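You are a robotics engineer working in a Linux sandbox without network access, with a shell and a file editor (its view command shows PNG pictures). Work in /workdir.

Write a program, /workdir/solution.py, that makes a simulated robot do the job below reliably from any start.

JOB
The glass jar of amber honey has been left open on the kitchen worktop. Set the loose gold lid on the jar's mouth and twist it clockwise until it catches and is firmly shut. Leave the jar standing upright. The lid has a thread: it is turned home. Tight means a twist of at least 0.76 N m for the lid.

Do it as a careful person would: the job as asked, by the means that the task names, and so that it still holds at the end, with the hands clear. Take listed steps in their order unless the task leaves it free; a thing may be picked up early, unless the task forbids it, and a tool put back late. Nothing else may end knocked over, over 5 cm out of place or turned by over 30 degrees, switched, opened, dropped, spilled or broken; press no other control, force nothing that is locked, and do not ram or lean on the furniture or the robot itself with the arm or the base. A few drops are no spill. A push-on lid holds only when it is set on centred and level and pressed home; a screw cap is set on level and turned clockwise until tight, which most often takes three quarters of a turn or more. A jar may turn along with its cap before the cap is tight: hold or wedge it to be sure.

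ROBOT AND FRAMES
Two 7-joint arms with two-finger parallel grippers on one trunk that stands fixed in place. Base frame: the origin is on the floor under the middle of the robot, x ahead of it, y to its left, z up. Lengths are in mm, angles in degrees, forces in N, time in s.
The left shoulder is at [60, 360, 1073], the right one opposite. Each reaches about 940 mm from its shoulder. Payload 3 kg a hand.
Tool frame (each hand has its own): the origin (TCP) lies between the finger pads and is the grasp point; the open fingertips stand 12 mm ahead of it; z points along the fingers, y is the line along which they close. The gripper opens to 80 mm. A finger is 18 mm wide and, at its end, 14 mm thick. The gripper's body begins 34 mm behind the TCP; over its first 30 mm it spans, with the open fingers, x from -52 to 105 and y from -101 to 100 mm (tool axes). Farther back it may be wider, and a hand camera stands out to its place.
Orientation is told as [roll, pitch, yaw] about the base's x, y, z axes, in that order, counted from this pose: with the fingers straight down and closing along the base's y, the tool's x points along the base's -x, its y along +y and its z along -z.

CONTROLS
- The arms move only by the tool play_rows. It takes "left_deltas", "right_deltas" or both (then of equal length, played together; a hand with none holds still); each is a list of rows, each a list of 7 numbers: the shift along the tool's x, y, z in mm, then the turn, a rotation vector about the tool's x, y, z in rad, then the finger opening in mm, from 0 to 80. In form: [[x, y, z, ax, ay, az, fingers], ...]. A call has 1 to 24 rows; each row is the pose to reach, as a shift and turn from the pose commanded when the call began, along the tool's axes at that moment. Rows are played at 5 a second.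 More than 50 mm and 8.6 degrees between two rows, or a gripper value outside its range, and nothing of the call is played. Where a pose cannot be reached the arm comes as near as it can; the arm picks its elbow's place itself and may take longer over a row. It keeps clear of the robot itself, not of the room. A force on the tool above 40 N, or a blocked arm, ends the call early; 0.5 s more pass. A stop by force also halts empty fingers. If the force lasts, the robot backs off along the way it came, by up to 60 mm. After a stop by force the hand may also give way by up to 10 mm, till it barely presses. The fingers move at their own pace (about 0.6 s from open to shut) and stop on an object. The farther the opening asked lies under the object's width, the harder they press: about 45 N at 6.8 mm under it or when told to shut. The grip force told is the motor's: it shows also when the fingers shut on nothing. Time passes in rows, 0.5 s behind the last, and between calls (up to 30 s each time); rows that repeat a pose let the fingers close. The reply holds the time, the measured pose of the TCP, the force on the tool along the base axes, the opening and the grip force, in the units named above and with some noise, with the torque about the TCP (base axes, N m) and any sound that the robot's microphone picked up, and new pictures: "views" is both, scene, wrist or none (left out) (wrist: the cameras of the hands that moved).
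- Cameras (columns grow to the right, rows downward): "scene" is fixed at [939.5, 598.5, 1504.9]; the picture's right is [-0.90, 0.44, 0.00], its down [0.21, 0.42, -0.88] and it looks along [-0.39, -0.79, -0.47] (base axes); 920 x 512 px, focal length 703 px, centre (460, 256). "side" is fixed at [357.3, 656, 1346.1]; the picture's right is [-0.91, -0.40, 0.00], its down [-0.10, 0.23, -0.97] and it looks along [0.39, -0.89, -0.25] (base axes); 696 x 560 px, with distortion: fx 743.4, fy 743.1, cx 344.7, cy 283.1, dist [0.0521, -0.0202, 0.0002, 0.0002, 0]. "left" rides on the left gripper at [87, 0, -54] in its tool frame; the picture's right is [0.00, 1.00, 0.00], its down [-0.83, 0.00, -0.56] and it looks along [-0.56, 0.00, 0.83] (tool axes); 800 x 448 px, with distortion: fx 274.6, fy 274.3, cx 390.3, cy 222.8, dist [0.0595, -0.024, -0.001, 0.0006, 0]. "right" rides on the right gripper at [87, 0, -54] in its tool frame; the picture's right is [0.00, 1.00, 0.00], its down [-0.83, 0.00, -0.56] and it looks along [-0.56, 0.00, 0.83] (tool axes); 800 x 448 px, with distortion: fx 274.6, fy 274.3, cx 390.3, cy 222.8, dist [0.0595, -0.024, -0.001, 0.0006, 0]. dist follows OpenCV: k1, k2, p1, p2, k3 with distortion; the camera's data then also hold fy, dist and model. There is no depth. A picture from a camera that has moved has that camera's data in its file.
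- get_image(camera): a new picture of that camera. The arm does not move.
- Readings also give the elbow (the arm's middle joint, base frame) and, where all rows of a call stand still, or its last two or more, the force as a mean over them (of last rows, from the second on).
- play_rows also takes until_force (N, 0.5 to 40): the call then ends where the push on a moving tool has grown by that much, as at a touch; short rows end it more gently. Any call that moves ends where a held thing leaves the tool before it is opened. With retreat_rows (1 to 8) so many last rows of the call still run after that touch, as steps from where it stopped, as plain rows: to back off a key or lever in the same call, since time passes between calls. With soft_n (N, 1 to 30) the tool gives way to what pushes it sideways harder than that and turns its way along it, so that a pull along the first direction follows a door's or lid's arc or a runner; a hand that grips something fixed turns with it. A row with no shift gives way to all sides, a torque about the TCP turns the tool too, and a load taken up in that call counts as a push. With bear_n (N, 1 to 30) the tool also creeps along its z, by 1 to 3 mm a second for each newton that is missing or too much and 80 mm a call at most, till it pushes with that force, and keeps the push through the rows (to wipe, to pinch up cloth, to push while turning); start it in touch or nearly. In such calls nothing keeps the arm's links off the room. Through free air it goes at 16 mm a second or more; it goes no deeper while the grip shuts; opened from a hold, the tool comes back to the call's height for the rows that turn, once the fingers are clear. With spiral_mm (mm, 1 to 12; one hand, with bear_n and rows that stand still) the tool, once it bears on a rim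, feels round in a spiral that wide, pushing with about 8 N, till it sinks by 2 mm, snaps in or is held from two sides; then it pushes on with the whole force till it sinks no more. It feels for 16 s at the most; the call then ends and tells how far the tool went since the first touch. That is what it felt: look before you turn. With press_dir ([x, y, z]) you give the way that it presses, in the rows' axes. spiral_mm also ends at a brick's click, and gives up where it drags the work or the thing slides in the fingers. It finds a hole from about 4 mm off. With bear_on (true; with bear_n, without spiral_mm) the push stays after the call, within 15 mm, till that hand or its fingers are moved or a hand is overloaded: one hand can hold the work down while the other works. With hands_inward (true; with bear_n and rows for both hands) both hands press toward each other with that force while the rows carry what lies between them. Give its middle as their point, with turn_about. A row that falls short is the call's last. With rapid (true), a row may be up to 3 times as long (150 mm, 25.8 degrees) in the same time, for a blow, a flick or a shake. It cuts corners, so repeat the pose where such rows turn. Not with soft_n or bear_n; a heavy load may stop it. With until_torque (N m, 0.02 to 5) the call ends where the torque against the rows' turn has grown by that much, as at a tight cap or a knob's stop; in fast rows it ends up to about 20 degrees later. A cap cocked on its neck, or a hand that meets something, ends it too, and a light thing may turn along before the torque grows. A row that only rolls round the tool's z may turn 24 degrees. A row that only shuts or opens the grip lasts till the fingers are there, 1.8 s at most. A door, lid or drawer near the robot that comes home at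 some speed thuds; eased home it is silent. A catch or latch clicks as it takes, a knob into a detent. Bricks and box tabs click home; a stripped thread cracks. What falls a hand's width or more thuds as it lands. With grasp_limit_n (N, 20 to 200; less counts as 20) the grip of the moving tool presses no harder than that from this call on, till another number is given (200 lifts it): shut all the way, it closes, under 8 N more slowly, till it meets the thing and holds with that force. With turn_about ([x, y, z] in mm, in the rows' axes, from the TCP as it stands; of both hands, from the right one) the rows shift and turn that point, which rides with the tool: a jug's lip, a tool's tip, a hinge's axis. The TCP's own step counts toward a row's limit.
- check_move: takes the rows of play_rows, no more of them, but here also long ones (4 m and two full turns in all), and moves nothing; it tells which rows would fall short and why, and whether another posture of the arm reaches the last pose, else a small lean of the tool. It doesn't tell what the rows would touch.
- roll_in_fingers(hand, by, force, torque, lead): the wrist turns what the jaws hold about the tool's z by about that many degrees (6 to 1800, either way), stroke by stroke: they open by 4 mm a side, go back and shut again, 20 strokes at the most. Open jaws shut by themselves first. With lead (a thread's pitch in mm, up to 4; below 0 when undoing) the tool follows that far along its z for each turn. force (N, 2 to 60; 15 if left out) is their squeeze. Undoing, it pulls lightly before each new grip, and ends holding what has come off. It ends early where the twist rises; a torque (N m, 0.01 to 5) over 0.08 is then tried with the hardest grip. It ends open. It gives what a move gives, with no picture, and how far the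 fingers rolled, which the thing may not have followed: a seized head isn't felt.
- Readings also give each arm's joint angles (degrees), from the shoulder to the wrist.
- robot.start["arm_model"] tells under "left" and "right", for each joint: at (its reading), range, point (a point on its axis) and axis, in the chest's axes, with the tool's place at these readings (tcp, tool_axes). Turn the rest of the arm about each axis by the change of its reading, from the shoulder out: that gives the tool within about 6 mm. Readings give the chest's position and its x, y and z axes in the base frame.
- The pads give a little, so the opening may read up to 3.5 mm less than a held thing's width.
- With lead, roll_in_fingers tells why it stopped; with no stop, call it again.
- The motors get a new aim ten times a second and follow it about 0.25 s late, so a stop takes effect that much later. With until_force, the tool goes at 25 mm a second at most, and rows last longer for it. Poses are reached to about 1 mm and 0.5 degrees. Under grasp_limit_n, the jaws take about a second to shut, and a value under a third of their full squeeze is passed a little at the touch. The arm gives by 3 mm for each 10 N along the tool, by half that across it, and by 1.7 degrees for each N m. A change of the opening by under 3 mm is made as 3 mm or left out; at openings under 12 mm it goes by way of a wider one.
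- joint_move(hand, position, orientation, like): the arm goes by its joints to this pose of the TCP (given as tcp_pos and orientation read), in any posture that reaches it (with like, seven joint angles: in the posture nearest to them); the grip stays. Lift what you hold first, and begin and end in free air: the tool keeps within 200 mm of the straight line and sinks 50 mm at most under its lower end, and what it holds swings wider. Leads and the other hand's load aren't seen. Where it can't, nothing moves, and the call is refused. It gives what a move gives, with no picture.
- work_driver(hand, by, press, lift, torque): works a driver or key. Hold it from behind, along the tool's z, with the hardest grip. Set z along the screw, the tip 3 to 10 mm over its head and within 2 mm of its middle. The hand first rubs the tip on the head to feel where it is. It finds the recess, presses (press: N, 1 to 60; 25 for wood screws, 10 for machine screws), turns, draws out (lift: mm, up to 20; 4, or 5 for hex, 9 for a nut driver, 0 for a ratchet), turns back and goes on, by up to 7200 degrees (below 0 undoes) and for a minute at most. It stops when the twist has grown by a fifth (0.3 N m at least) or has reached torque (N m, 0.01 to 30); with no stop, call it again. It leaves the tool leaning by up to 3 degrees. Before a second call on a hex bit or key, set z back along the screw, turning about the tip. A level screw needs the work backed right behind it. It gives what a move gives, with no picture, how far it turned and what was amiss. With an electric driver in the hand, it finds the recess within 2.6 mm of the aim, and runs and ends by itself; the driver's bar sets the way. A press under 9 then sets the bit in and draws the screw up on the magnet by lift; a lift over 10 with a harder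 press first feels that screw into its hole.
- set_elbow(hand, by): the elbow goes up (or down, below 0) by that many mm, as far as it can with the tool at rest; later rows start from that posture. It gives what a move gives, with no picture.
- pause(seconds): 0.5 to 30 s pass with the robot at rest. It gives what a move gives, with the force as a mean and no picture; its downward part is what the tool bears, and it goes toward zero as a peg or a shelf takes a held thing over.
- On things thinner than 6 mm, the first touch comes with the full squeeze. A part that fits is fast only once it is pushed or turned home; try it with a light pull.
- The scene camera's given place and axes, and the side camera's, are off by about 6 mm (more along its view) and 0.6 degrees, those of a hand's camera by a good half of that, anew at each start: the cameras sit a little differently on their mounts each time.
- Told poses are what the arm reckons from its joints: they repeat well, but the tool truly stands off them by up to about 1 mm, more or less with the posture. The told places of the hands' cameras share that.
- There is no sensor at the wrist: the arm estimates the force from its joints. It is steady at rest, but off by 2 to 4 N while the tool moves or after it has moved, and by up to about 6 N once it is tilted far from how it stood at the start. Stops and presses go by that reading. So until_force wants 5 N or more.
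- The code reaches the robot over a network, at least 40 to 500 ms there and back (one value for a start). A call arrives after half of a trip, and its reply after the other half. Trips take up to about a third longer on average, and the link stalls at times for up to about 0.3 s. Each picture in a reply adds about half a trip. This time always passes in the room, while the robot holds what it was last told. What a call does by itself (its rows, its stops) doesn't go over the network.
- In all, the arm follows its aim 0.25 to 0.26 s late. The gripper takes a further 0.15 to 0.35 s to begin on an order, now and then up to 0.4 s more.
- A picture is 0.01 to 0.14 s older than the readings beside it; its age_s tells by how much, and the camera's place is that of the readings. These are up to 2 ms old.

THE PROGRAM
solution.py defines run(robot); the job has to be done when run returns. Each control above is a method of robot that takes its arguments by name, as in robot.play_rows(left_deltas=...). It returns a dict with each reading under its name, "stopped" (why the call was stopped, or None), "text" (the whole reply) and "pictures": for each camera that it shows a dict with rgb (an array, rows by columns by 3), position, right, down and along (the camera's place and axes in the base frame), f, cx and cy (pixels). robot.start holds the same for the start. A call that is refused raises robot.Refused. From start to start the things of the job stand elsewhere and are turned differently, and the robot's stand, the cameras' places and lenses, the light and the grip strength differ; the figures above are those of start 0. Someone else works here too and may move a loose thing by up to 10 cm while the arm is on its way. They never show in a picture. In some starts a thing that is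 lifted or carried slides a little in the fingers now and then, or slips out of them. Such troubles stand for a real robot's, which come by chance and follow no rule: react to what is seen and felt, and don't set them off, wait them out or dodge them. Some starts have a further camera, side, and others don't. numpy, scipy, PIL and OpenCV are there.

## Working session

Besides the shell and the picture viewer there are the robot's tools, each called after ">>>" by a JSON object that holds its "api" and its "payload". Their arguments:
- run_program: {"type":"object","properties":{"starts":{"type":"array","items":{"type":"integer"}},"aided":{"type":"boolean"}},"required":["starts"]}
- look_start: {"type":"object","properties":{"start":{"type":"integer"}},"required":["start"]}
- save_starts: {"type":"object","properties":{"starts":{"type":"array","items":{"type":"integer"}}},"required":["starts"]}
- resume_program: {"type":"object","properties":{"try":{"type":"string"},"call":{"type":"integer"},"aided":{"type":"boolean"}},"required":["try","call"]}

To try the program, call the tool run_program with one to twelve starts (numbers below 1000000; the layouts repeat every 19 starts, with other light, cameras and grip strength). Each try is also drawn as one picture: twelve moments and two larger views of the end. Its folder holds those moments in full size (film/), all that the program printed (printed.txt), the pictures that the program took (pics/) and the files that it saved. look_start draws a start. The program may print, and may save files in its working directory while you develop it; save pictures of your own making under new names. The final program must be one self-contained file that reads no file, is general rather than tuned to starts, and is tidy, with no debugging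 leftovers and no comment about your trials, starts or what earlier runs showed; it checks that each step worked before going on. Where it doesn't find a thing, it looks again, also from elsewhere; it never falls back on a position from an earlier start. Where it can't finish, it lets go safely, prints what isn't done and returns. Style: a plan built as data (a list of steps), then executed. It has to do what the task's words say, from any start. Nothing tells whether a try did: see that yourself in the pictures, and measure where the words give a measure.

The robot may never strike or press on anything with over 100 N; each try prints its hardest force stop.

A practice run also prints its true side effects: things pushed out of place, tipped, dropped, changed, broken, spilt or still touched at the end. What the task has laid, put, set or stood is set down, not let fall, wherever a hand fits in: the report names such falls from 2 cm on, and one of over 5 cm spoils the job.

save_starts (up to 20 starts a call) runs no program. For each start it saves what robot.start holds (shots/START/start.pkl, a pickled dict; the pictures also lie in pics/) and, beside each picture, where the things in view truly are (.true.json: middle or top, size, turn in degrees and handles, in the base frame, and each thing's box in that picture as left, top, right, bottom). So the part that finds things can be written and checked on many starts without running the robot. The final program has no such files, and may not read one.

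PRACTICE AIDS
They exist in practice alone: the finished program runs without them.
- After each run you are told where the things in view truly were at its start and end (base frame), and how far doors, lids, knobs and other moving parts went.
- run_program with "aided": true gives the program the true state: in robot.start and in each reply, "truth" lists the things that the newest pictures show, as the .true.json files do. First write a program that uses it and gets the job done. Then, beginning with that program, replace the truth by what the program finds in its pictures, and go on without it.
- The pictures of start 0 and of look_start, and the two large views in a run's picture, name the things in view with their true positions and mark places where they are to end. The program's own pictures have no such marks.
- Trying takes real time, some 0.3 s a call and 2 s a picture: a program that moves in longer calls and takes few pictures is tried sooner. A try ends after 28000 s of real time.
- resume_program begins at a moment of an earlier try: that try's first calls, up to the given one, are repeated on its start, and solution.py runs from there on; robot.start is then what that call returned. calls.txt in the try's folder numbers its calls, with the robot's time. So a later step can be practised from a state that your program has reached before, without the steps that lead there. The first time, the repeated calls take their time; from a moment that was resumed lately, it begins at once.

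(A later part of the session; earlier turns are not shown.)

```bash
cd /workdir/dev; cat p_trace.py p_job.py devutil.py
```

```text
import pickle
np.set_printoptions(precision=1, suppress=True, linewidth=220)
TRUTH, LOG, NOTES = {}, open('trace.txt', 'w'), []
def log(*a): print(*a, file=LOG, flush=True)
class Spy:
    def __init__(s, robot): s.robot, s.start, s.Refused = robot, robot.start, robot.Refused; s.see(robot.start)
    def see(s, rep):
        for t in rep.get('truth', []):
            if t['name'] == 'honey jar': TRUTH['jar'] = t
            if t['name'] == 'lid' and 'size' in t and 50 < max(t['size'][:2]) < 70: TRUTH['lid'] = t
        rest = [l for l in rep.get('text', '').split('\n') if l and not l.startswith(('time_s', 'left_', 'right_', 'chest', 'every row', 'stopped in'))]
        if rest and rep is not s.start: log('   TEXT', str(rest)[:400])
        return rep
    def __getattr__(s, name): return lambda **k: s.see(getattr(s.robot, name)(**k))
def trace(self, paths, options):
    s = self.state
    for h, p in paths.items():
        log(f"  {s['time_s']:6.1f} {h:5} {self.pose(h)} err {self.pose(h) - p[-1]} F {self.read(h, 'contact_force')} Tz {s['left_ft_torque'][2]} {s['right_ft_torque'][2]} w {s[h + '_gripper_width']} {s[h + '_finger_force']} {(s['stopped'] or '')[:90]}")
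def note(job, tag, view, shape, foot, sure, axes=None, *more):
    name = 'lid' if shape is LID else 'jar'; t = TRUTH.get(name); err = None
    if t and foot is not None: err = foot - np.r_[t['centre'][:2], t['foot_top_z'][0]]
    lean = '' if axes is None else f'axis {np.degrees(axes[:2, 2])}'
    log('  SEE', tag, name, foot, 'sure', round(float(sure), 2), 'err', err, 'tilt', t and t.get('tilt'), 'yaw', t and t.get('yaw'), lean, *[np.round(m, 2) for m in more])
    if view is not None:
        NOTES.append(dict(tag=tag, name=name, hand=view.hand, picture={**view.picture, 'rgb': cv2.imencode('.png', view.picture['rgb'])[1]}, mount=job.mounts[view.hand], white=job.top.white[view.hand], foot=foot, axes=axes, sure=sure, truth=dict(TRUTH), jar=job.jar, z=job.top.z, left=job.hands.pose('left')))
        pickle.dump(NOTES, open('notes.pkl', 'wb'))


class Job:
    """What is known of the scene, and the steps of the job."""

    def __init__(self, robot):
        self.hands = Hands(robot)
        self.mounts = {hand: np.zeros(6) for hand in SIDE}
        self.top = self.layout = self.jar = self.lid = None
        self.views = []
        self.seated = False

    # ---- looking

    def view(self, hand):
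        view = View(hand, self.hands.picture(hand), self.mounts[hand])
        if self.top:
            view.set_white(self.top.white[hand])
        return view

    def look_from(self, *way):
        """Move both hands alike, each on its own side, and take their pictures."""
        self.hands.travel(**{hand: [np.array(pose) * [1, side, 1, side, 1] for pose in way]
                             for hand, side in SIDE.items()})
        return [self.view(hand) for hand in SIDE]

    def look_round(self, edge, z):
        """Pictures from the sides, from above and from the front; the hands end parked."""
        sides = (min(edge + 130, 730), 200, z + 305, -85, 0)
        above = (min(edge + 250, 810), 150, z + 300, -195, -35)
        return self.look_from(sides) + self.look_from(above) + self.look_from(sides, (edge, 250, z + 270, -25, 20))

    def close_in(self, hand, shape, foot, grip):
        """Bring a hand before a thing and look at it from there. Returns how far off it stands."""
        self.hands.travel(**{hand: self.top.way_in(hand, grip)[:-1]})
        view = self.view(hand)
        found, _, (sure,) = fit([view], shape, foot, span=30)
        note(self, 'close', view, shape, found, sure)
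        check(sure > 0.3 and np.linalg.norm(found - foot) < 12, "it is no longer where it was seen")
        return found - foot

    def take(self, hand, grip, width):
        """Move in and shut the fingers on something of about this width."""
        check(not self.hands.feel(hand, grip, 10), "the fingers met something on their way in")
        check(abs(self.hands.set_fingers(hand, SHUT) - width) < 4, "the fingers did not shut on it")

    def set_down(self, hand):
        """Lower what a hand holds until it stands, and let go."""
        pose = self.hands.pose(hand)
        touched = self.hands.feel(hand, shifted(pose, -min(130, pose[2] - self.top.z - 11) * UP), 6)
        self.hands.set_fingers(hand, OPEN)
        return touched

    def withdraw(self, hand):
        """Take an open hand back to its parked pose."""
        pose, parked = self.hands.pose(hand), self.top.parked(hand)
        if np.abs(pose - parked).max() > 10:
            way = self.top.way_in(hand, pose)[2::-1] if pose[2] < self.top.z + 150 else self.top.way_in(hand, pose)[:1]
            self.hands.travel(**{hand: way + [parked]})

    # ---- steps

    def survey(self):
        views = [View(hand, self.hands.state["pictures"][hand], self.mounts[hand]) for hand in SIDE]
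        pair = self.look_from((500, 170, 1250, 0, 10))
        z, _ = calibrate(pair, rough_height(*pair)[0])
        views += pair + self.look_round(first_broad(MAP_X, bare_worktop(pair, z)[0], 150), z)
        z, self.mounts = calibrate(views, z)
        self.top = Worktop(views, z)
        for view in views:
            view.set_white(self.top.white[view.hand])
        self.views = views
        log('survey', z, self.top.edge, self.mounts)

    def clear_hands(self):
        for hand in SIDE:
            if self.hands.opening[hand] == SHUT:
                resting = self.seated or self.hands.pose(hand)[4] < -60 or self.hands.read(hand, "gripper_width") < 10
                self.hands.set_fingers(hand, OPEN) if resting else self.set_down(hand)
            self.withdraw(hand)

    def find_things(self):
        views, self.views = self.views or [self.view(hand) for hand in SIDE], []
        for again in (False, True):
            if again:
                views = views + self.look_round(self.top.edge, self.top.z)
            region = self.top.area & ndimage.binary_dilation(self.top.bare, iterations=25)
            (jar, sure_jar), (lid, sure_lid) = (search(views, shape, self.top.z, region) for shape in (JAR, LID))
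            note(self, 'find', None, JAR, jar, sure_jar)
            note(self, 'find', None, LID, lid, sure_lid)
            if sure_jar > 0.4 and sure_lid > 0.45:
                break
        check(sure_jar > 0.4, "the jar is not to be seen")
        check(sure_lid > 0.45, "the lid is not to be seen")
        if self.jar is None:
            self.top.leave_out([jar, lid])
        self.jar, self.lid = jar, lid

    def choose_layout(self):
        for self.layout in itertools.islice(layouts(self.top, self.jar, self.lid), 20):
            carry, hold, pick = self.layout
            ways = [("right", self.top.way_in("right", hold)), ("left", self.top.way_in("left", pick))]
            if carry:
                ways.append((carry.hand, self.top.way_in(carry.hand, carry.grip)
                             + [shifted(carry.grip, shift) for shift in carry.route]))
            log('layout', self.layout)
            if all(self.hands.reaches(hand, way) for hand, way in ways):
                return
        raise Setback("there is no room to work on the jar")

    def bring_jar(self):
        if not self.layout.carry:
            return
        hand, grip, route = self.layout.carry
        off = self.close_in(hand, JAR, self.jar, grip)
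        self.take(hand, shifted(grip, off), 54)
        self.hands.travel(step=12, **{hand: [shifted(grip, off + route[0])] + [shifted(grip, shift) for shift in route[1:]]})
        check(self.set_down(hand), "the jar did not meet the worktop")
        self.jar = self.jar + route[-1] - CARRY
        self.withdraw(hand)

    def hold_jar(self):
        hold = self.layout.hold
        off = self.close_in("right", JAR, self.jar, hold)
        self.take("right", shifted(hold, off), 68.5)
        view = self.view("right")
        foot, _, (sure,) = fit([view], RIM, self.jar + off, UPRIGHT, span=6)
        note(self, 'rim', view, RIM, foot, sure)
        check(sure > 0.5 and np.linalg.norm(foot - self.jar - off) < 6, "the jar's mouth is not before the holding hand")
        self.jar = foot

    def pick_lid(self):
        pick = self.layout.pick
        self.take("left", shifted(pick, self.close_in("left", LID, self.lid, pick)), 58.5)
        pick = self.hands.pose("left")
        self.hands.travel(step=25, left=way_across(pick, self.jar, self.layout.hold))
        self.lid = self.hands.pose("left")[:3] + (self.top.z - pick[2]) * UP

    def centre_lid(self, gap):
        """Bring the held lid level over the mouth, as the holding hand's camera sees both."""
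        goal = self.jar + (RIM_HEIGHT + gap) * UP
        for _ in range(7):
            view, pose = self.view("right"), self.hands.pose("left")
            self.lid, axes, (sure,) = fit([view], LID, self.lid, FREE, span=9)
            lean = np.degrees(np.arcsin(np.cross(UP, axes[:, 2]) @ attitude(pose)[:, 1]))
            note(self, 'hover', view, LID, self.lid, sure, axes, goal - self.lid, lean)
            check(sure > 0.3, "the lid is not in the fingers")
            miss = goal - self.lid
            if np.linalg.norm(miss[:2]) < 0.4 and abs(miss[2]) < 1 and abs(lean) < 2:
                return
            lean *= abs(lean) > 2
            aim = pose + [*miss, 0, lean]
            self.hands.travel(step=4, left=[aim])
            self.lid = self.lid + (self.hands.pose("left") - pose)[:3]

    def seat_lid(self):
        for attempt in range(5):
            self.centre_lid(3.0)
            pose = self.hands.pose("left")
            self.hands.feel("left", shifted(pose, -(SEAT_DEPTH + 8) * UP), 6)
            self.lid = self.lid + (self.hands.pose("left") - pose)[:3]
            view = self.view("right")
            foot, axes, (sure,) = fit([view], LID, self.lid, FREE, span=6)
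            note(self, 'seat', view, LID, foot, sure, axes, foot - self.jar, self.lid - self.jar)
            if self.lid[2] < self.jar[2] + RIM_HEIGHT - SEAT_DEPTH + 2.5:
                self.seated = True
                return
            before = self.hands.pose("left")
            self.hands.travel(step=4, left=[shifted(pose, 2 * UP)])
            self.lid = self.lid + (self.hands.pose("left") - before)[:3]
        raise Setback("the lid does not sink over the mouth")

    def new_grip(self):
        """Let go of the seated lid, turn back and take it again. Returns the pose at the stroke's end."""
        start, end = (twist_grip(self.jar, self.layout.hold[3] + angle) for angle in STROKE)
        self.hands.set_fingers("left", 72.0)
        self.hands.travel(left=[start])
        check(abs(self.hands.set_fingers("left", SHUT) - 58.5) < 3, "the fingers did not shut on the lid")
        return end

    def turn_home(self):
        for _ in range(14):
            end = self.new_grip()
            down = (-UP @ self.hands.axes("left")).tolist()
            path = through(self.hands.pose("left"), [end], angle=4.0)
            stop = self.hands.play({"left": path}, bear_n=6, press_dir=down, until_torque=0.4)
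            log(self.hands.state['text'][-300:] if stop else '')
            if stop:
                return
        raise Setback("the lid turns without catching")

    def twist(self):
        """The twist between the two hands, but for a fixed offset of the readings."""
        return (self.hands.read("left", "ft_torque")[2] - self.hands.read("right", "ft_torque")[2]) / 2

    def tighten(self):
        best = 0.0
        for _ in range(4):
            end = self.new_grip()
            self.hands.rest(1.5)
            slack, peak = self.twist(), 0.0
            for pose in through(self.hands.pose("left"), [end], angle=2.5):
                check(not self.hands.play({"left": [pose] * 4}), "the turn was stopped")
                twist = self.twist() - slack
                peak = max(peak, twist)
                log('twist', round(twist, 2))
                if twist > TIGHT_AIM or twist < peak - 0.25:
                    break
            self.hands.rest(1.5)
            held = self.twist()
            self.hands.set_fingers("left", 72.0)
            self.hands.rest(1.5)
            log('released', round(held - slack, 2), round(held - self.twist(), 2))
            best = max(best, peak)
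            if peak > TIGHT_AIM:
                break
        check(best > TIGHT + 0.1, f"the lid took a twist of only {best:.2f} N m")
        print(f"The lid took a twist of {best:.2f} N m.")

    def check_lid(self):
        self.withdraw("left")
        view = self.view("right")
        foot, axes, (sure,) = fit([view], LID, self.jar + (RIM_HEIGHT - 10) * UP, FREE, span=6)
        note(self, 'home', view, LID, foot, sure, axes, foot - self.jar)


Step = namedtuple("Step", "name action")
PLAN = [
    Step("survey the worktop", Job.survey),
    Step("take the hands clear", Job.clear_hands),
    Step("find the jar and the lid", Job.find_things),
    Step("choose where to work", Job.choose_layout),
    Step("bring the jar within reach of both hands", Job.bring_jar),
    Step("hold the jar", Job.hold_jar),
    Step("pick up the lid", Job.pick_lid),
    Step("set the lid on the mouth", Job.seat_lid),
    Step("turn the lid until it catches", Job.turn_home),
    Step("tighten the lid", Job.tighten),
    Step("see that the lid is home", Job.check_lid),
    Step("let go", Job.clear_hands),
]


def run(robot):
    job, at, setbacks = Job(Spy(robot)), 0, 0
    while at < len(PLAN):
        try:
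            log('== ' + PLAN[at].name)
            PLAN[at].action(job)
            at += 1
        except (Setback, robot.Refused) as trouble:
            print(f"Could not {PLAN[at].name}: {trouble}")
            log(f"Could not {PLAN[at].name}: {trouble}")
            setbacks += 1
            if setbacks > 3 or job.seated:
                return
            at = 1
import json,glob,pickle,time,os,sys
np.set_printoptions(precision=2, suppress=True, linewidth=200)
def loadpic(path):
    c=json.load(open(path.replace('.png','.json')))
    for k in ('position','right','down','along'): c[k]=np.array(c[k])
    c['rgb']=cv2.imread(path)[:,:,::-1].copy(); return c
def wrist_files(run):
    return [f for f in sorted(glob.glob(f'/workdir/runs/{run}/pics/*.png')) if f.endswith(('left.png','right.png'))]
def hand_of(f): return 'left' if f.endswith('left.png') else 'right'
def true_things(start):
    T={}
    for f in glob.glob(f'/workdir/shots/{start%19}/pics/*.true.json'):
        for t in json.load(open(f))['things']:
            if t['name']=='honey jar': T['jar']=np.array(t['centre'])
            if t['name']=='lid' and 50<t['size'][0]<70: T['lid']=np.array(t['centre'])
    return T
def white_of(v,z=910):
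    px=v.project(plane(z,5)[20:70,15:75]); s=sample(v.log,px)[px[...,0]>=0]
    s=s[abs(s[:,1]-s[:,2]-0.15)<0.15]
    return np.median(s-s.mean(1,keepdims=True),0).astype(np.float32)
def draw(v,shape,foot,axes=np.eye(3),size=300,im=None):
    e=np.concatenate([outline(v,p,foot,axes)[0] for p in shape]); px=v.project(e); px=px[px[:,0]>=0]
    if not len(px): return np.zeros((size,size,3),np.uint8)
    c=(px.max(0)+px.min(0))/2; s=size/(np.ptp(px,axis=0).max()*1.5+10)
    M=np.array([[s,0,size/2-s*c[0]],[0,s,size/2-s*c[1]]])
    im=cv2.warpAffine(v.picture['rgb'][:,:,::-1],M,(size,size),flags=cv2.INTER_CUBIC)
    for p in px[::2]*s+M[:,2]: cv2.circle(im,tuple(np.round(p).astype(int)),1,(0,255,0),-1)
    return im
def tile(ims,cols):
    ims=list(ims)
    while len(ims)%cols: ims.append(np.zeros_like(ims[0]))
    return np.vstack([np.hstack(ims[k:k+cols]) for k in range(0,len(ims),cols)])
def survey_run(st): return f'008_start{st}' if st<10 else f'009_start{st}'
def load_survey(st):
    run=survey_run(st); V=[View(hand_of(f),loadpic(f),np.zeros(6)) for f in wrist_files(run)]
    c=f'/workdir/dev/cache/{st}.pkl'
    if not os.path.exists(c):
        z,m=calibrate(V,905); seen=bare_worktop(V,z)
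        pickle.dump((z,m,[(v.place,v.axes) for v in V],seen),open(c,'wb'))
    z,m,P,seen=pickle.load(open(c,'rb'))
    for v,(p,a) in zip(V,P): v.place,v.axes=p,a
    return V,z,m,seen
def load_top(st):
    V,z,m,seen=load_survey(st); c=f'/workdir/dev/cache/top{st}.pkl'
    if not os.path.exists(c):
        W=Worktop(V,z); d=dict(W.__dict__); d['voxels']=None; pickle.dump(d,open(c,'wb'))
    W=Worktop.__new__(Worktop); W.__dict__.update(pickle.load(open(c,'rb')))
    W.voxels=np.stack(np.meshgrid(MAP_X[::4], MAP_Y[::4], z + np.arange(4, 500, VOXEL), indexing="ij"), -1)
    for v in V: v.set_white(W.white[v.hand])
    return V,W
```

```bash
cd /workdir/runs/010_start2; ls . pics film; grep -v "TEXT" trace.txt | cut -c1-230 | head -150
```

```text
.:
calls.txt
film
film.png
notes.pkl
pics
printed.txt
solution.py
trace.txt

film:
00_0s.png
01_13s.png
02_41s.png
03_52s.png
04_73s.png
05_88s.png
06_107s.png
07_126s.png
08_153s.png
09_171s.png
10_203s.png
11_223s.png

pics:
000_left.json
000_left.png
000_right.json
000_right.png
000_scene.json
000_scene.png
000_side.json
000_side.png
002_left.json
002_left.png
003_right.json
003_right.png
006_left.json
006_left.png
007_right.json
007_right.png
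010_left.json
010_left.png
011_right.json
011_right.png
015_left.json
015_left.png
016_right.json
016_right.png
022_right.json
022_right.png
030_left.json
030_left.png
031_right.json
031_right.png
037_right.json
037_right.png
050_right.json
050_right.png
054_left.json
054_left.png
055_right.json
055_right.png
061_right.json
061_right.png
073_right.json
073_right.png
077_right.json
077_right.png
079_left.json
079_left.png
084_right.json
084_right.png
087_right.json
087_right.png
089_right.json
089_right.png
091_right.json
091_right.png
093_right.json
093_right.png
095_right.json
095_right.png
098_right.json
098_right.png
100_right.json
100_right.png
102_right.json
102_right.png
104_right.json
104_right.png
106_right.json
106_right.png
108_right.json
108_right.png
111_right.json
111_right.png
114_right.json
114_right.png
116_right.json
116_right.png
118_right.json
118_right.png
120_right.json
120_right.png
123_right.json
123_right.png
125_right.json
125_right.png
127_right.json
127_right.png
129_right.json
129_right.png
131_right.json
131_right.png
133_right.json
133_right.png
136_right.json
136_right.png
138_right.json
138_right.png
140_right.json
140_right.png
143_right.json
143_right.png
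145_right.json
145_right.png
147_right.json
147_right.png
150_right.json
150_right.png
152_right.json
152_right.png
161_left.json
161_left.png
162_right.json
162_right.png
168_right.json
168_right.png
== survey the worktop
     1.9 left  [ 500.2  169.5 1250.1    0.2   10. ] err [ 0.2 -0.5  0.1  0.2  0. ] F [0.5 1.  2.2] Tz -0.06 -0.04 w 80.1 0.0 
     1.9 right [ 499.2 -170.5 1250.4    0.     9.8] err [-0.8 -0.5  0.4  0.  -0.2] F [-0.2 -1.  -1. ] Tz -0.06 -0.04 w 80.1 0.0 
     7.6 left  [ 699.6  200.1 1212.1  -85.1   -0.2] err [-0.4  0.1 -0.6 -0.1 -0.2] F [ 0.5  1.1 -1.1] Tz 0.19 0.03 w 80.1 0.0 
     7.6 right [ 700.8 -200.1 1212.3   84.9    0.1] err [ 0.8 -0.1 -0.4 -0.1  0.1] F [-0.6 -1.  -1.2] Tz 0.19 0.03 w 80.1 0.0 
    12.6 left  [ 810.1  149.6 1208.7 -194.9  -35. ] err [ 0.1 -0.4  1.   0.1 -0. ] F [ 1.9  1.1 -1.1] Tz 0.05 -0.22 w 80.1 0.0 
    12.6 right [ 810.2 -149.5 1208.6  194.8  -34.7] err [ 0.2  0.5  0.9 -0.2  0.3] F [ 0.6  1.7 -4.2] Tz 0.05 -0.22 w 80.1 0.0 
    19.9 left  [ 609.   234.6 1188.2  -43.2   14.3] err [ 39.  -15.4  10.5 -18.2  -5.7] F [-0.8 -1.   1.1] Tz -0.05 -0.09 w 80.1 0.0 
    19.9 right [ 609.1 -236.1 1186.7   43.4   14.3] err [39.1 13.9  9.  18.4 -5.7] F [-2.5 -1.3 -1.5] Tz -0.05 -0.09 w 80.1 0.1 
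    22.2 left  [ 570.3  251.  1176.9  -25.2   20.1] err [ 0.3  1.  -0.8 -0.2  0.1] F [ 0.5 -0.9  0.9] Tz -0.09 -0.16 w 80.1 0.1 
    22.2 right [ 570.2 -250.6 1177.8   24.8   20. ] err [ 0.2 -0.6  0.1 -0.2  0. ] F [ 0.5  0.9 -4.2] Tz -0.09 -0.16 w 80.1 0.1 
survey 909.3104313992449 575.0 {'left': array([ 3.5,  2. , -0.7,  0. ,  0. ,  0.1]), 'right': array([ 3.4,  0.1, -5.1, -0.1, -0.3, -0.3])}
== take the hands clear
== find the jar and the lid
  SEE find jar [ 799.4 -131.9  909.3] sure 0.53 err [ 0.4 -0.9 -0.7] tilt 0 yaw -152.0 
  SEE find lid [732.1  71.8 909.3] sure 0.84 err [ 2.1  0.8 -0.7] tilt 0 yaw 90.0 
== choose where to work
layout Layout(carry=Carry(hand='right', grip=array([ 799.4, -131.9, 1005.7,    0. ,   10. ]), route=[array([0., 0., 8.]), array([-62.2,  15.9,   8. ]), array([-124.4,   31.9,    8. ])]), hold=array([ 674.6, -104.9,  960. ,  -95. ,
== bring the jar within reach of both hands
    35.6 right [ 785.3 -130.9 1084.1    0.     9.9] err [-0.2  1.  -0.4  0.  -0.1] F [-0.4 -0.4 -2.6] Tz -0.22 0.01 w 80.1 0.0 
  SEE close jar [ 799.  -130.7  909.3] sure 0.57 err [ 0.   0.3 -0.7] tilt 0 yaw -152.0 
    40.7 right [ 799.3 -131.4 1005.7    0.     9.9] err [ 0.3 -0.7  0.   0.  -0.1] F [-0.2  1.1 -2.5] Tz -0.21 -0.01 w 80.1 0.1 
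    42.1 right [ 799.2 -130.8 1006.6    0.1   10. ] err [-0.1  0.6  0.9  0.1  0.1] F [-0.4  0.9 -2.2] Tz -0.2 -0.06 w 53.2 36.1 
    44.6 right [ 726.1 -113.7 1012.5   -0.1    9.9] err [ 51.1 -13.7  -1.2  -0.1  -0.1] F [ 1.2 -0.8 -2.4] Tz -0.01 -0.06 w 0.0 0.0 stopped in row 9 (right hand): the held thing left the tool; the commanded pose is now the
Could not bring the jar within reach of both hands: the move was stopped: stopped in row 9 (right hand): the held thing left the tool; the commanded pose is now the measured one
== take the hands clear
    46.0 right [ 726.  -113.1 1013.    -0.     9.9] err [-0.1  0.6  0.5  0.1  0. ] F [ 1.1 -0.6 -2.2] Tz -0.01 -0.04 w 79.8 0.0 
    49.5 right [ 574.9 -250.7 1178.3   25.    20.3] err [-0.1 -0.7 -1.  -0.   0.3] F [ 0.3  0.6 -1. ] Tz 0.0 -0.06 w 79.8 0.0 
== find the jar and the lid
  SEE find jar [ 779.2 -126.6  909.3] sure 0.46 err [ 0.2 -1.6 -0.7] tilt 0 yaw -161.0 
  SEE find lid [731.4  73.6 909.3] sure 0.66 err [ 1.4  2.6 -0.7] tilt 0 yaw 90.0 
== choose where to work
layout Layout(carry=Carry(hand='right', grip=array([ 779.2, -126.6, 1005.7,    0. ,   10. ]), route=[array([0., 0., 8.]), array([-52.1,  13.3,   8. ]), array([-104.2,   26.6,    8. ])]), hold=array([ 674.6, -104.9,  960. ,  -95. ,
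== bring the jar within reach of both hands
    55.4 right [ 765.5 -126.9 1083.6    0.1    9.8] err [ 0.2 -0.3 -0.9  0.1 -0.2] F [ 0.7 -0.1 -2. ] Tz 0.1 -0.03 w 79.8 0.0 
  SEE close jar [ 778.8 -125.2  909.3] sure 0.62 err [-0.2 -0.2 -0.7] tilt 0 yaw -161.0 
    60.5 right [ 778.3 -124.9 1006.2   -0.3    9.9] err [-0.5  0.3  0.5 -0.3 -0.1] F [-0.3 -0.4 -2.6] Tz 0.17 0.03 w 79.8 0.1 
    62.3 right [ 778.2 -124.9 1006.    -0.3    9.9] err [-0.1  0.  -0.2  0.  -0. ] F [-0.2 -0.7 -2.7] Tz 0.18 0.0 w 52.4 36.3 
    66.2 right [ 675.4 -100.5 1013.2   -0.    10. ] err [ 0.4 -0.5 -0.5 -0.   0. ] F [ 2.1 -1.3 -1.6] Tz -0.04 -0.09 w 51.5 35.5 
    67.5 right [ 676.2 -100.3 1013.5   -0.    10.2] err [ 0.8  0.2 93.2 -0.   0.2] F [ 0.9 -2.1 -1.4] Tz 0.02 -0.09 w 51.5 34.1 stopped in row 3 (right hand): the force on the tool changed by as much as was asked; the 
    69.7 right [ 675.3 -100.2 1012.1   -0.    10.3] err [-0.9  0.1 -1.4 -0.   0.1] F [ 0.  -1.3 -2.7] Tz 0.04 -0.1 w 80.1 0.1 
    72.6 right [ 575.4 -251.4 1178.7   25.1   20. ] err [ 0.4 -1.4 -0.6  0.1  0. ] F [ 0.9  0.6 -3.1] Tz -0.06 -0.09 w 80.1 0.1 
== hold the jar
    78.9 right [ 605.3 -184.1 1157.   -94.8  -81.7] err [-62.4  -0.2 185.9   0.2   0.3] F [-1.5 -0.5 -1.5] Tz 0.05 -0.2 w 80.1 0.0 
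    81.0 right [ 668.  -183.6  970.6  -95.1  -82.1] err [ 0.3  0.3 -0.5 -0.1 -0.1] F [ 0.  -1.9 -2.6] Tz 0.01 0.05 w 80.1 0.1 
  SEE close jar [ 710.4 -123.7  909.3] sure 0.22 err [-25.6 -22.7  -0.7] tilt 0 yaw -168.0 
Could not hold the jar: it is no longer where it was seen
== take the hands clear
    87.7 right [ 575.1 -249.8 1179.1  -22.1  -20.1] err [  0.1   0.2  -0.2 -47.1 -40.1] F [-1.3 -2.2 -0.5] Tz 0.03 -0.03 w 80.1 0.1 
    90.4 right [ 575.5 -250.1 1178.9   25.    20. ] err [ 0.5 -0.1 -0.4  0.  -0. ] F [ 2.3 -1.8 -1.8] Tz -0.02 0.04 w 80.1 0.0 
== find the jar and the lid
  SEE find jar [ 735.  -102.5  909.3] sure 0.51 err [-1.  -1.5 -0.7] tilt 0 yaw -168.0 
  SEE find lid [731.4  73.6 909.3] sure 0.73 err [ 1.4  2.6 -0.7] tilt 0 yaw 90.0 
== choose where to work
layout Layout(carry=Carry(hand='right', grip=array([ 735. , -102.5, 1004.3,    0. ,    0. ]), route=[array([0., 0., 8.]), array([-30. ,   1.2,   8. ]), array([-60. ,   2.5,   8. ])]), hold=array([ 674.6, -104.9,  960. ,  -95. ,  -
== bring the jar within reach of both hands
    96.4 right [ 736.2 -101.9 1085.7    0.1    0.3] err [1.2 0.6 1.4 0.1 0.3] F [-1.1 -0.7 -0.1] Tz -0.01 -0.07 w 80.1 0.0 
  SEE close jar [ 736.4 -101.6  909.3] sure 0.65 err [ 0.4 -0.6 -0.7] tilt 0 yaw -168.0 
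   101.7 right [ 735.9 -101.5 1004.7    0.1   -0.2] err [-0.5  0.1  0.4  0.1 -0.2] F [-1.4 -0.6 -1.8] Tz -0.08 0.04 w 80.1 0.0 
   103.5 right [ 735.8 -101.2 1004.9    0.1   -0.2] err [-0.1  0.3  0.2  0.   0. ] F [-1.3 -0.5 -1.8] Tz -0.08 0.05 w 52.1 36.3 
   105.8 right [ 674.7 -100.8 1011.3   -0.3    0. ] err [-0.3 -0.8 -1.  -0.3  0. ] F [ 1.1 -0.3 -5. ] Tz 0.0 -0.02 w 52.1 36.3 
   107.4 right [ 675.6 -100.3 1005.2   -0.3    0.1] err [ 0.9  0.5 84.9  0.   0.1] F [ 0.3  0.2 -3.6] Tz 0.0 0.04 w 52.1 35.8 stopped in row 4 (right hand): the force on the tool changed by as much as was asked; the 
   108.8 right [ 675.1 -100.2 1005.3   -0.3    0.1] err [-0.5  0.1  0.1  0.   0. ] F [-0.5  0.6 -1.1] Tz 0.0 0.06 w 80.1 0.0 
   112.3 right [ 575.  -249.3 1179.1   25.    20.1] err [ 0.   0.7 -0.2 -0.   0.1] F [-0.1 -1.4 -1.2] Tz -0.02 -0.02 w 80.1 0.2 
== hold the jar
   118.6 right [ 604.7 -184.3 1156.7  -94.7  -82.2] err [-63.   -0.4 185.6   0.3  -0.2] F [ 0.2  0.8 -2.5] Tz 0.05 0.08 w 80.1 0.1 
   121.4 right [ 669.  -184.   971.3  -95.1  -81.7] err [ 1.3 -0.1  0.2 -0.1  0.3] F [-1.6  0.1 -3.1] Tz -0.01 -0.13 w 80.1 0.0 
  SEE close jar [ 676.1 -105.6  909.3] sure 0.48 err [ 1.1 -5.6 -0.7] tilt 0 yaw -168.0 
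   126.4 right [ 675.7 -111.   960.1  -95.1  -82.2] err [ 0.1 -0.4  0.1 -0.1 -0.2] F [-0.7 -1.  -2.2] Tz -0.02 -0.01 w 80.1 0.1 
   127.8 right [ 675.4 -110.9  960.2  -95.1  -82.3] err [-0.3  0.1  0.1  0.  -0.1] F [-0.7 -0.6 -1.7] Tz -0.02 -0.05 w 67.5 36.5 
  SEE rim jar [ 676.6 -103.2  909.6] sure 0.76 err [ 0.6 -3.2 -0.4] tilt 0 yaw -168.0 
== pick up the lid
   131.4 left  [702.3  81.5 999.1 -15.   21.9] err [-0.1  0.1 -0.4  0.  -0.1] F [-0.6  1.  -0.1] Tz -0.05 0.0 w 80.1 0.0 
  SEE close lid [732.2  72.  909.3] sure 0.77 err [ 2.2  1.  -0.7] tilt 0 yaw 90.0 
   136.7 left  [732.7  71.7 925.6 -15.   21.9] err [ 0.5 -0.3  0.3  0.  -0.1] F [2.8 0.  0.4] Tz 0.17 0.01 w 80.1 0.1 
   138.6 left  [732.8  72.  925.8 -15.   21.9] err [0.1 0.3 0.2 0.  0. ] F [2.9 0.2 0.9] Tz 0.12 0.03 w 57.7 36.1 
   142.8 left  [ 675.8 -103.4 1033.2  -69.8   21.9] err [-0.8 -0.2 -0.6  0.2  0. ] F [-0.4 -2.5  0.7] Tz 0.01 -0.04 w 57.7 36.0 
== set the lid on the mouth
  SEE hover lid [ 676.3 -101.6 1016.6] sure 0.88 err [ 1.3 -0.6 -0.4] tilt 0 yaw 35.0 axis [-0.1  0.2] [ 0.3 -1.6 -8. ] -0.19
   144.7 left  [ 676.5 -105.2 1025.1  -69.8   21.9] err [ 0.4 -0.2 -0.1  0.   0. ] F [ 0.7 -1.1 -0.3] Tz 0.16 -0.04 w 57.7 36.5 
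  SEE hover lid [ 677.2 -103.4 1008.9] sure 0.82 err [ 1.2 -0.4 -1.1] tilt 0 yaw 35.0 axis [0.1 0.6] [-0.7  0.2 -0.2] -0.55
   146.3 left  [ 675.5 -104.8 1025.3  -69.8   22.1] err [-0.3  0.2  0.4 -0.   0.2] F [-0.1 -2.1 -1.5] Tz 0.1 -0.05 w 57.7 36.2 
  SEE hover lid [ 676.  -103.4 1008.8] sure 0.82 err [ 1.  -0.4 -0.2] tilt 0 yaw 35.0 axis [0.7 1. ] [ 0.5  0.2 -0.2] -0.72
   147.8 left  [ 676.8 -105.2 1025.2  -69.8   21.9] err [ 0.8 -0.6  0.1  0.  -0.2] F [ 0.3 -2.5 -0.2] Tz 0.0 -0.03 w 57.7 35.6 
  SEE hover lid [ 677.2 -103.4 1008.9] sure 0.82 err [ 1.2 -0.4 -1.1] tilt 0 yaw 35.0 axis [0.1 0.5] [-0.6  0.2 -0.2] -0.43
   149.3 left  [ 676.1 -104.2 1025.   -69.8   21.9] err [-0.1  0.8  0.   0.   0. ] F [ 0.5 -1.2  0.3] Tz -0.16 0.02 w 57.7 35.9 
  SEE hover lid [ 676.5 -102.8 1008.6] sure 0.82 err [ 1.5 -0.8 -0.4] tilt 0 yaw 35.0 axis [-0.1  0.2] [ 0.  -0.4  0. ] -0.2
   151.1 left  [ 676.2 -104.5 1021.5  -69.8   21.8] err [ 0.1 -0.3 12.  -0.  -0.1] F [-0.3  0.6  0.6] Tz -0.19 0.0 w 57.7 35.9 stopped in row 3 (left hand): the force on the tool changed by as much as was asked; the c
  SEE seat lid [ 676.8 -102.9 1005. ] sure 0.82 err [ 1.8 -0.9 -1. ] tilt 0 yaw 35.0 axis [-0.1  0.4] [ 0.2  0.3 95.4] [ 0.1  0.1 95.5]
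   152.8 left  [ 675.6 -104.1 1026.6  -69.8   22.3] err [-0.5  0.1 -0.4  0.   0.4] F [ 0.7 -0.1  0.6] Tz -0.1 0.0 w 57.7 35.8 
  SEE hover lid [ 676.1 -102.3 1010.2] sure 0.77 err [ 1.1 -0.3 -0.8] tilt 0 yaw 35.0 axis [0.1 0.8] [ 0.5 -0.9 -1.6] -0.69
   154.3 left  [ 675.8 -104.8 1025.5  -69.8   22.3] err [-0.3  0.2  0.5  0.   0. ] F [ 0.  -0.2  1.2] Tz 0.01 0.03 w 57.7 35.9 
  SEE hover lid [ 676.1 -103.4 1009.2] sure 0.78 err [ 1.1 -0.4 -0.8] tilt 0 yaw 35.0 axis [0.  0.8] [ 0.5  0.2 -0.6] -0.7
   155.9 left  [ 676.7 -105.  1024.7  -69.8   22.3] err [ 0.4 -0.4 -0.2  0.   0. ] F [ 0.6 -0.2  1. ] Tz -0.04 -0.01 w 57.7 35.9 
  SEE hover lid [ 677.1 -103.6 1008.2] sure 0.76 err [ 1.1 -0.6 -0.8] tilt 0 yaw 35.0 axis [0.  0.7] [-0.6  0.4  0.4] -0.68
   157.4 left  [ 675.8 -103.9 1025.   -69.8   22.3] err [-0.4  0.7 -0.1  0.   0. ] F [1.4 0.  0.3] Tz -0.12 -0.05 w 57.7 36.3 
  SEE hover lid [ 676.3 -102.4 1008. ] sure 0.8 err [ 1.3 -0.4 -1. ] tilt 0 yaw 35.0 axis [ 0.2 -0.1] [ 0.3 -0.8  0.6] 0.13
   158.9 left  [ 676.7 -105.  1025.3  -69.8   22.3] err [ 0.6 -0.3 -0.3  0.   0. ] F [1.3 0.2 0.3] Tz -0.16 -0.01 w 57.7 35.9 
  SEE hover lid [ 677.2 -103.5 1009.2] sure 0.85 err [ 1.2 -0.5 -0.8] tilt 0 yaw 35.0 axis [0.1 0.9] [-0.6  0.3 -0.6] -0.77
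   160.4 left  [ 675.6 -104.9 1024.9  -69.8   22.3] err [-0.5 -0.2  0.2  0.   0. ] F [ 0.9 -0.4  0.5] Tz -0.05 -0.02 w 57.7 35.7 
  SEE hover lid [ 676.2 -103.5 1008.3] sure 0.79 err [ 1.2 -0.5 -0.7] tilt 0 yaw 35.0 axis [-0.1  0.8] [0.4 0.3 0.3] -0.8
   161.9 left  [ 675.6 -104.9 1024.8  -69.8   22.3] err [-0.4 -0.3 -0.4  0.   0. ] F [ 1.  -0.3  0.5] Tz -0.05 -0.01 w 57.7 35.8 
  SEE hover lid [ 676.2 -103.5 1008.2] sure 0.81 err [ 1.2 -0.5 -0.8] tilt 0 yaw 35.0 axis [0.1 0.6] [0.4 0.2 0.4] -0.57
   163.5 left  [ 676.9 -103.9 1025.9  -69.8   22.3] err [ 0.9  0.7  0.7 -0.   0. ] F [ 1.5 -1.6  0.3] Tz -0.14 0.02 w 57.7 35.7 
   165.0 left  [ 676.8 -104.4 1020.7  -69.8   22.2] err [-0.1 -0.5 10.3  0.  -0.1] F [ 0.5 -1.4  0.1] Tz 0.0 0.03 w 57.7 36.4 stopped in row 4 (left hand): the force on the tool changed by as much as was asked; the c
  SEE seat lid [ 677.3 -102.5 1004.5] sure 0.8 err [ 1.3 -0.5  0.5] tilt 2 yaw 35.0 axis [ 0.7 -1.8] [ 0.8  0.7 94.8] [ 0.8  0.2 94.5]
   166.8 left  [ 676.8 -104.4 1027.9  -69.8   22.3] err [-0.1 -0.5  0.   0.   0. ] F [ 1.4 -1.2 -0.2] Tz -0.02 0.02 w 57.7 35.4 
  SEE hover lid [ 677.3 -102.4 1011.5] sure 0.83 err [ 1.3 -0.4  0.5] tilt 2 yaw 35.0 axis [ 0.9 -1.8] [-0.7 -0.8 -2.9] 1.96
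   168.3 left  [ 675.9 -104.3 1025.4  -69.8   22.3] err [-0.2  0.9  0.4  0.  -0. ] F [ 1.4 -1.   1.3] Tz 0.0 0.01 w 57.7 35.9 
  SEE hover lid [ 676.2 -102.6 1008.8] sure 0.83 err [ 1.2 -0.6  0.8] tilt 2 yaw 35.0 axis [ 0.9 -2.3] [ 0.4 -0.6 -0.1] 2.5
   169.9 left  [ 676.6 -105.2 1025.1  -69.8   24.5] err [ 0.3 -0.3 -0.2 -0.  -0.3] F [ 1.3 -0.8  1.5] Tz 0.0 0.01 w 57.7 35.8 
  SEE hover lid [ 677.2 -104.  1008.7] sure 0.81 err [ 1.2 -1.  -0.3] tilt 0 yaw 35.0 axis [-0.1  0.5] [-0.6  0.8 -0.1] -0.48
   171.4 left  [ 675.5 -104.  1025.   -69.8   24.5] err [-0.5  0.4  0.   0.   0. ] F [ 1.2 -0.5  1. ] Tz -0.1 -0.02 w 57.7 36.6 
  SEE hover lid [ 676.3 -102.9 1008.6] sure 0.77 err [ 1.3 -0.9 -0.4] tilt 0 yaw 35.0 axis [-0.   0.3] [ 0.2 -0.3  0.1] -0.31
   173.3 left  [ 676.  -104.9 1021.2  -69.8   24.5] err [ 0.5 -0.9 11.7  0.   0. ] F [ 1.  -1.6  1.9] Tz -0.01 -0.02 w 57.7 36.0 stopped in row 4 (left hand): the force on the tool changed by as much as was asked; the c
  SEE seat lid [ 676.7 -103.4 1004.9] sure 0.8 err [ 1.7 -1.4 -0.1] tilt 1 yaw 35.0 axis [ 0.2 -0. ] [ 0.1 -0.2 95.3] [ 0.3 -0.6 95.2]
   175.0 left  [ 675.7 -103.5 1026.5  -69.8   24.5] err [ 0.2  0.5 -0.5  0.   0. ] F [ 0.7 -0.8  0.9] Tz -0.12 0.02 w 57.7 36.3 
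  SEE hover lid [ 676.2 -102.1 1010.2] sure 0.79 err [ 1.2 -1.1  0.2] tilt 1 yaw 35.0 axis [0.2 0.2] [ 0.4 -1.1 -1.6] -0.14
   176.5 left  [ 675.3 -104.5 1025.5  -69.8   24.5] err [-0.8  0.1  0.6  0.   0. ] F [ 0.9 -1.9  0.7] Tz -0.06 0.0 w 57.7 35.8 
  SEE hover lid [ 676.1 -103.2 1009.3] sure 0.83 err [ 2.1 -1.2 -0.7] tilt 1 yaw 35.0 axis [0.3 0. ] [ 0.5 -0.1 -0.6] 0.1
   178.1 left  [ 676.1 -104.8 1024.6  -69.8   24.5] err [ 0.4 -0.2 -0.3  0.   0. ] F [ 0.3 -1.1  0.6] Tz -0.01 0.02 w 57.7 36.0 
  SEE hover lid [ 677.  -103.2 1008.1] sure 0.78 err [ 2.  -1.2 -0.9] tilt 1 yaw 35.0 axis [ 0.1 -0.3] [-0.5  0.   0.5] 0.31
   179.6 left  [ 675.5 -104.4 1025.5  -69.8   24.5] err [-0.2  0.4  0.4  0.   0. ] F [ 0.7 -0.9  0.7] Tz -0.09 0.03 w 57.7 36.1 
  SEE hover lid [ 676.1 -103.1 1009.2] sure 0.83 err [ 2.1 -1.1  0.2] tilt 1 yaw 35.0 axis [ 0.3 -0.1] [ 0.5 -0.1 -0.6] 0.2
   181.1 left  [ 676.2 -104.6 1024.3  -69.8   24.5] err [ 0.2 -0.1 -0.6  0.   0. ] F [ 0.3 -1.2  0.1] Tz -0.02 0.0 w 57.7 36.0 
  SEE hover lid [ 677.  -103.2 1008.1] sure 0.78 err [ 2.  -1.2  0.1] tilt 1 yaw 35.0 axis [ 0.1 -0.3] [-0.4  0.   0.6] 0.32
   182.6 left  [ 675.4 -104.3 1025.4  -69.8   24.5] err [-0.4  0.3  0.5  0.   0. ] F [-0.5 -1.5  0.2] Tz -0.18 -0.03 w 57.7 35.8 
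  SEE hover lid [ 676.1 -103.  1009.1] sure 0.83 err [ 2.1 -1.   0.1] tilt 1 yaw 35.0 axis [ 0.4 -0.2] [ 0.5 -0.2 -0.4] 0.3
   184.2 left  [ 676.2 -104.6 1024.3  -69.8   24.5] err [ 0.3 -0.1 -0.7  0.   0. ] F [-0.1 -1.3  0.8] Tz -0.04 0.01 w 57.7 35.6 
  SEE hover lid [ 677.  -103.3 1008.2] sure 0.83 err [ 2.  -1.3  0.2] tilt 1 yaw 35.0 axis [0.1 0.1] [-0.5  0.1  0.5] -0.07
   185.7 left  [ 675.3 -104.7 1025.2  -69.8   24.5] err [-0.4 -0.2  0.5  0.   0. ] F [ 0.4 -1.4  0.9] Tz 0.12 -0.02 w 57.7 35.6 
   187.0 left  [ 675.6 -105.2 1021.5  -69.8   24.5] err [ 0.3 -0.5 11.8  0.   0. ] F [ 2.  -2.   2.3] Tz 0.09 -0.01 w 57.7 35.9 stopped in row 3 (left hand): the force on the tool changed by as much as was asked; the c
  SEE seat lid [ 676.2 -103.8 1005. ] sure 0.74 err [ 1.2 -0.8 -0. ] tilt 1 yaw 34.0 axis [-0.1  0.1] [-0.3 -0.5 95.3] [-0.1 -0.7 95.8]
   188.8 left  [ 675.5 -105.1 1026.7  -69.8   24.5] err [ 0.2 -0.4 -0.5  0.   0. ] F [ 2.3 -2.2  1.8] Tz -0.05 -0.02 w 57.7 36.1 
  SEE hover lid [ 676.3 -103.7 1010.1] sure 0.8 err [ 1.3 -0.7 -0.9] tilt 1 yaw 34.0 axis [ 0.3 -0.3] [ 0.3  0.5 -1.5] 0.41
   190.3 left  [ 675.7 -104.  1025.6  -69.8   24.5] err [-0.1  0.6  0.4  0.   0. ] F [ 2.4 -2.2  0.5] Tz -0.1 0.03 w 57.7 36.1 
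  SEE hover lid [ 676.4 -102.7 1008.8] sure 0.8 err [ 1.4 -0.7 -1.2] tilt 1 yaw 34.0 axis [ 0.3 -1.3] [ 0.2 -0.5 -0.2] 1.29
   191.9 left  [ 675.7 -104.  1025.6  -69.8   24.5] err [-0.2  0.5  0.2  0.   0. ] F [ 2.5 -2.2  0.5] Tz -0.12 0.0 w 57.7 36.1 
  SEE hover lid [ 676.5 -102.8 1009. ] sure 0.84 err [ 1.5 -0.8 -1. ] tilt 1 yaw 34.0 axis [ 0.2 -0.8] [ 0.  -0.4 -0.3] 0.84
   193.8 left  [ 675.4 -105.3 1021.3  -69.8   24.6] err [-0.3 -1.3 11.2  0.   0.1] F [ 1.5 -2.7 -0.3] Tz -0.01 -0.02 w 57.7 36.0 stopped in row 4 (left hand): the force on the tool changed by as much as was asked; the c
  SEE seat lid [ 676.3 -103.8 1004.8] sure 0.76 err [ 1.3 -0.8 -0.2] tilt 1 yaw 34.0 axis [-0.  -0.1] [-0.3 -0.6 95.2] [-0.3 -0.9 95. ]
   195.5 left  [ 675.8 -103.4 1027.4  -69.8   24.4] err [ 0.1  0.6 -0.2  0.  -0.1] F [ 3.1 -1.6 -0.5] Tz -0.32 0.0 w 57.7 35.6 
Could not set the lid on the mouth: the lid does not sink over the mouth
== take the hands clear
   197.0 left  [ 676.1 -103.6 1021.   -69.8   24.6] err [  0.3  -0.2 100.7   0.    0.2] F [ 2.2 -1.6  1.7] Tz 0.0 0.01 w 57.7 36.3 stopped in row 4 (left hand): the force on the tool changed by as much as was asked; the c
   198.5 left  [ 676.1 -103.6 1021.   -69.8   24.5] err [ 0.   0.   0.  -0.  -0.1] F [ 2.  -2.   1.4] Tz -0.01 0.02 w 79.8 0.0 
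   202.6 left  [ 576.7  251.5 1178.7  -25.2   19.9] err [ 1.7  1.5 -0.6 -0.2 -0.1] F [ 1.  -1.3  1.5] Tz 0.13 0.05 w 79.8 0.1 
   204.0 right [ 675.6 -110.9  960.1  -95.1  -82.1] err [0. 0. 0. 0. 0.] F [-1.3  0.8 -1.8] Tz 0.13 0.06 w 80.1 0.1 
   209.7 right [ 574.4 -228.5 1178.7  -16.8  -15.7] err [ -0.6  21.5  -0.6 -41.8 -35.7] F [-1.1 -1.1 -2. ] Tz 0.03 -0.04 w 80.1 0.0 
   212.2 right [ 574.5 -250.7 1179.8   24.9   20.1] err [-0.5 -0.7  0.5 -0.1  0.1] F [ 0.6  2.8 -0.5] Tz -0.02 -0.15 w 80.1 0.1 
```

```bash
cd /workdir/runs/010_start2; cat calls.txt | head -60 | cut -c1-200; cat printed.txt; grep -v "TEXT" trace.txt | cut -c1-230 | tail -n +150
```

```text
1 1.9 s play_rows
2 2.1 s get_image
3 2.5 s get_image
4 7.6 s play_rows
5 7.9 s get_image
6 8.2 s get_image
7 12.6 s play_rows
8 12.9 s get_image
9 13.4 s get_image
10 19.9 s play_rows
11 22.2 s play_rows
12 22.4 s get_image
13 22.8 s get_image
14 32.0 s check_move
15 32.2 s check_move
16 32.5 s check_move
17 35.6 s play_rows
18 35.8 s get_image
19 40.7 s play_rows
20 42.1 s play_rows
21 44.6 s play_rows
22 46.0 s play_rows
23 49.5 s play_rows
24 49.7 s get_image
25 50.1 s get_image
26 51.8 s check_move
27 52.0 s check_move
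28 52.2 s check_move
29 55.4 s play_rows
30 55.6 s get_image
31 60.5 s play_rows
32 62.3 s play_rows
33 66.2 s play_rows
34 67.5 s play_rows
35 69.7 s play_rows
36 72.6 s play_rows
37 78.9 s play_rows
38 81.0 s play_rows
39 81.2 s get_image
40 87.7 s play_rows
41 90.4 s play_rows
42 90.6 s get_image
43 91.0 s get_image
44 92.7 s check_move
45 93.0 s check_move
46 93.2 s check_move
47 96.4 s play_rows
48 96.6 s get_image
49 101.7 s play_rows
50 103.5 s play_rows
51 105.8 s play_rows
52 107.4 s play_rows
53 108.8 s play_rows
54 112.3 s play_rows
55 118.6 s play_rows
56 121.4 s play_rows
57 121.7 s get_image
58 126.4 s play_rows
59 127.8 s play_rows
60 128.1 s get_image
Could not bring the jar within reach of both hands: the move was stopped: stopped in row 9 (right hand): the held thing left the tool; the commanded pose is now the measured one
Could not hold the jar: it is no longer where it was seen
Could not set the lid on the mouth: the lid does not sink over the mouth
Could not hold the jar: it is no longer where it was seen
   212.2 right [ 574.5 -250.7 1179.8   24.9   20.1] err [-0.5 -0.7  0.5 -0.1  0.1] F [ 0.6  2.8 -0.5] Tz -0.02 -0.15 w 80.1 0.1 
== find the jar and the lid
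  SEE find jar [675.4 -99.1 909.3] sure 0.56 err [-0.6  0.9 -0.7] tilt 0 yaw -169.0 
  SEE find lid [771.3  -0.3 909.3] sure 0.62 err [ 95.3  99.7 -88.7] tilt 0 yaw 35.0 
== choose where to work
layout Layout(carry=None, hold=array([ 675., -104.,  960.,  -95.,  -82.]), pick=array([771.3,  -0.3, 925.3,  15. ,  22. ]))
== bring the jar within reach of both hands
== hold the jar
   220.7 right [ 606.  -182.6 1155.5  -95.   -82. ] err [-62.1   0.3 184.4  -0.   -0. ] F [-2.  -0.2 -1.2] Tz -0.03 -0.12 w 80.1 0.1 
   222.8 right [ 669.1 -182.3  971.5  -94.8  -82.1] err [ 1.   0.6  0.4  0.2 -0.1] F [-1.   0.3 -0.8] Tz -0.06 -0.07 w 80.1 0.0 
  SEE close jar [ 679.7 -119.3  909.3] sure 0.28 err [  3.7 -19.3  -0.7] tilt 0 yaw -169.0 
Could not hold the jar: it is no longer where it was seen
```

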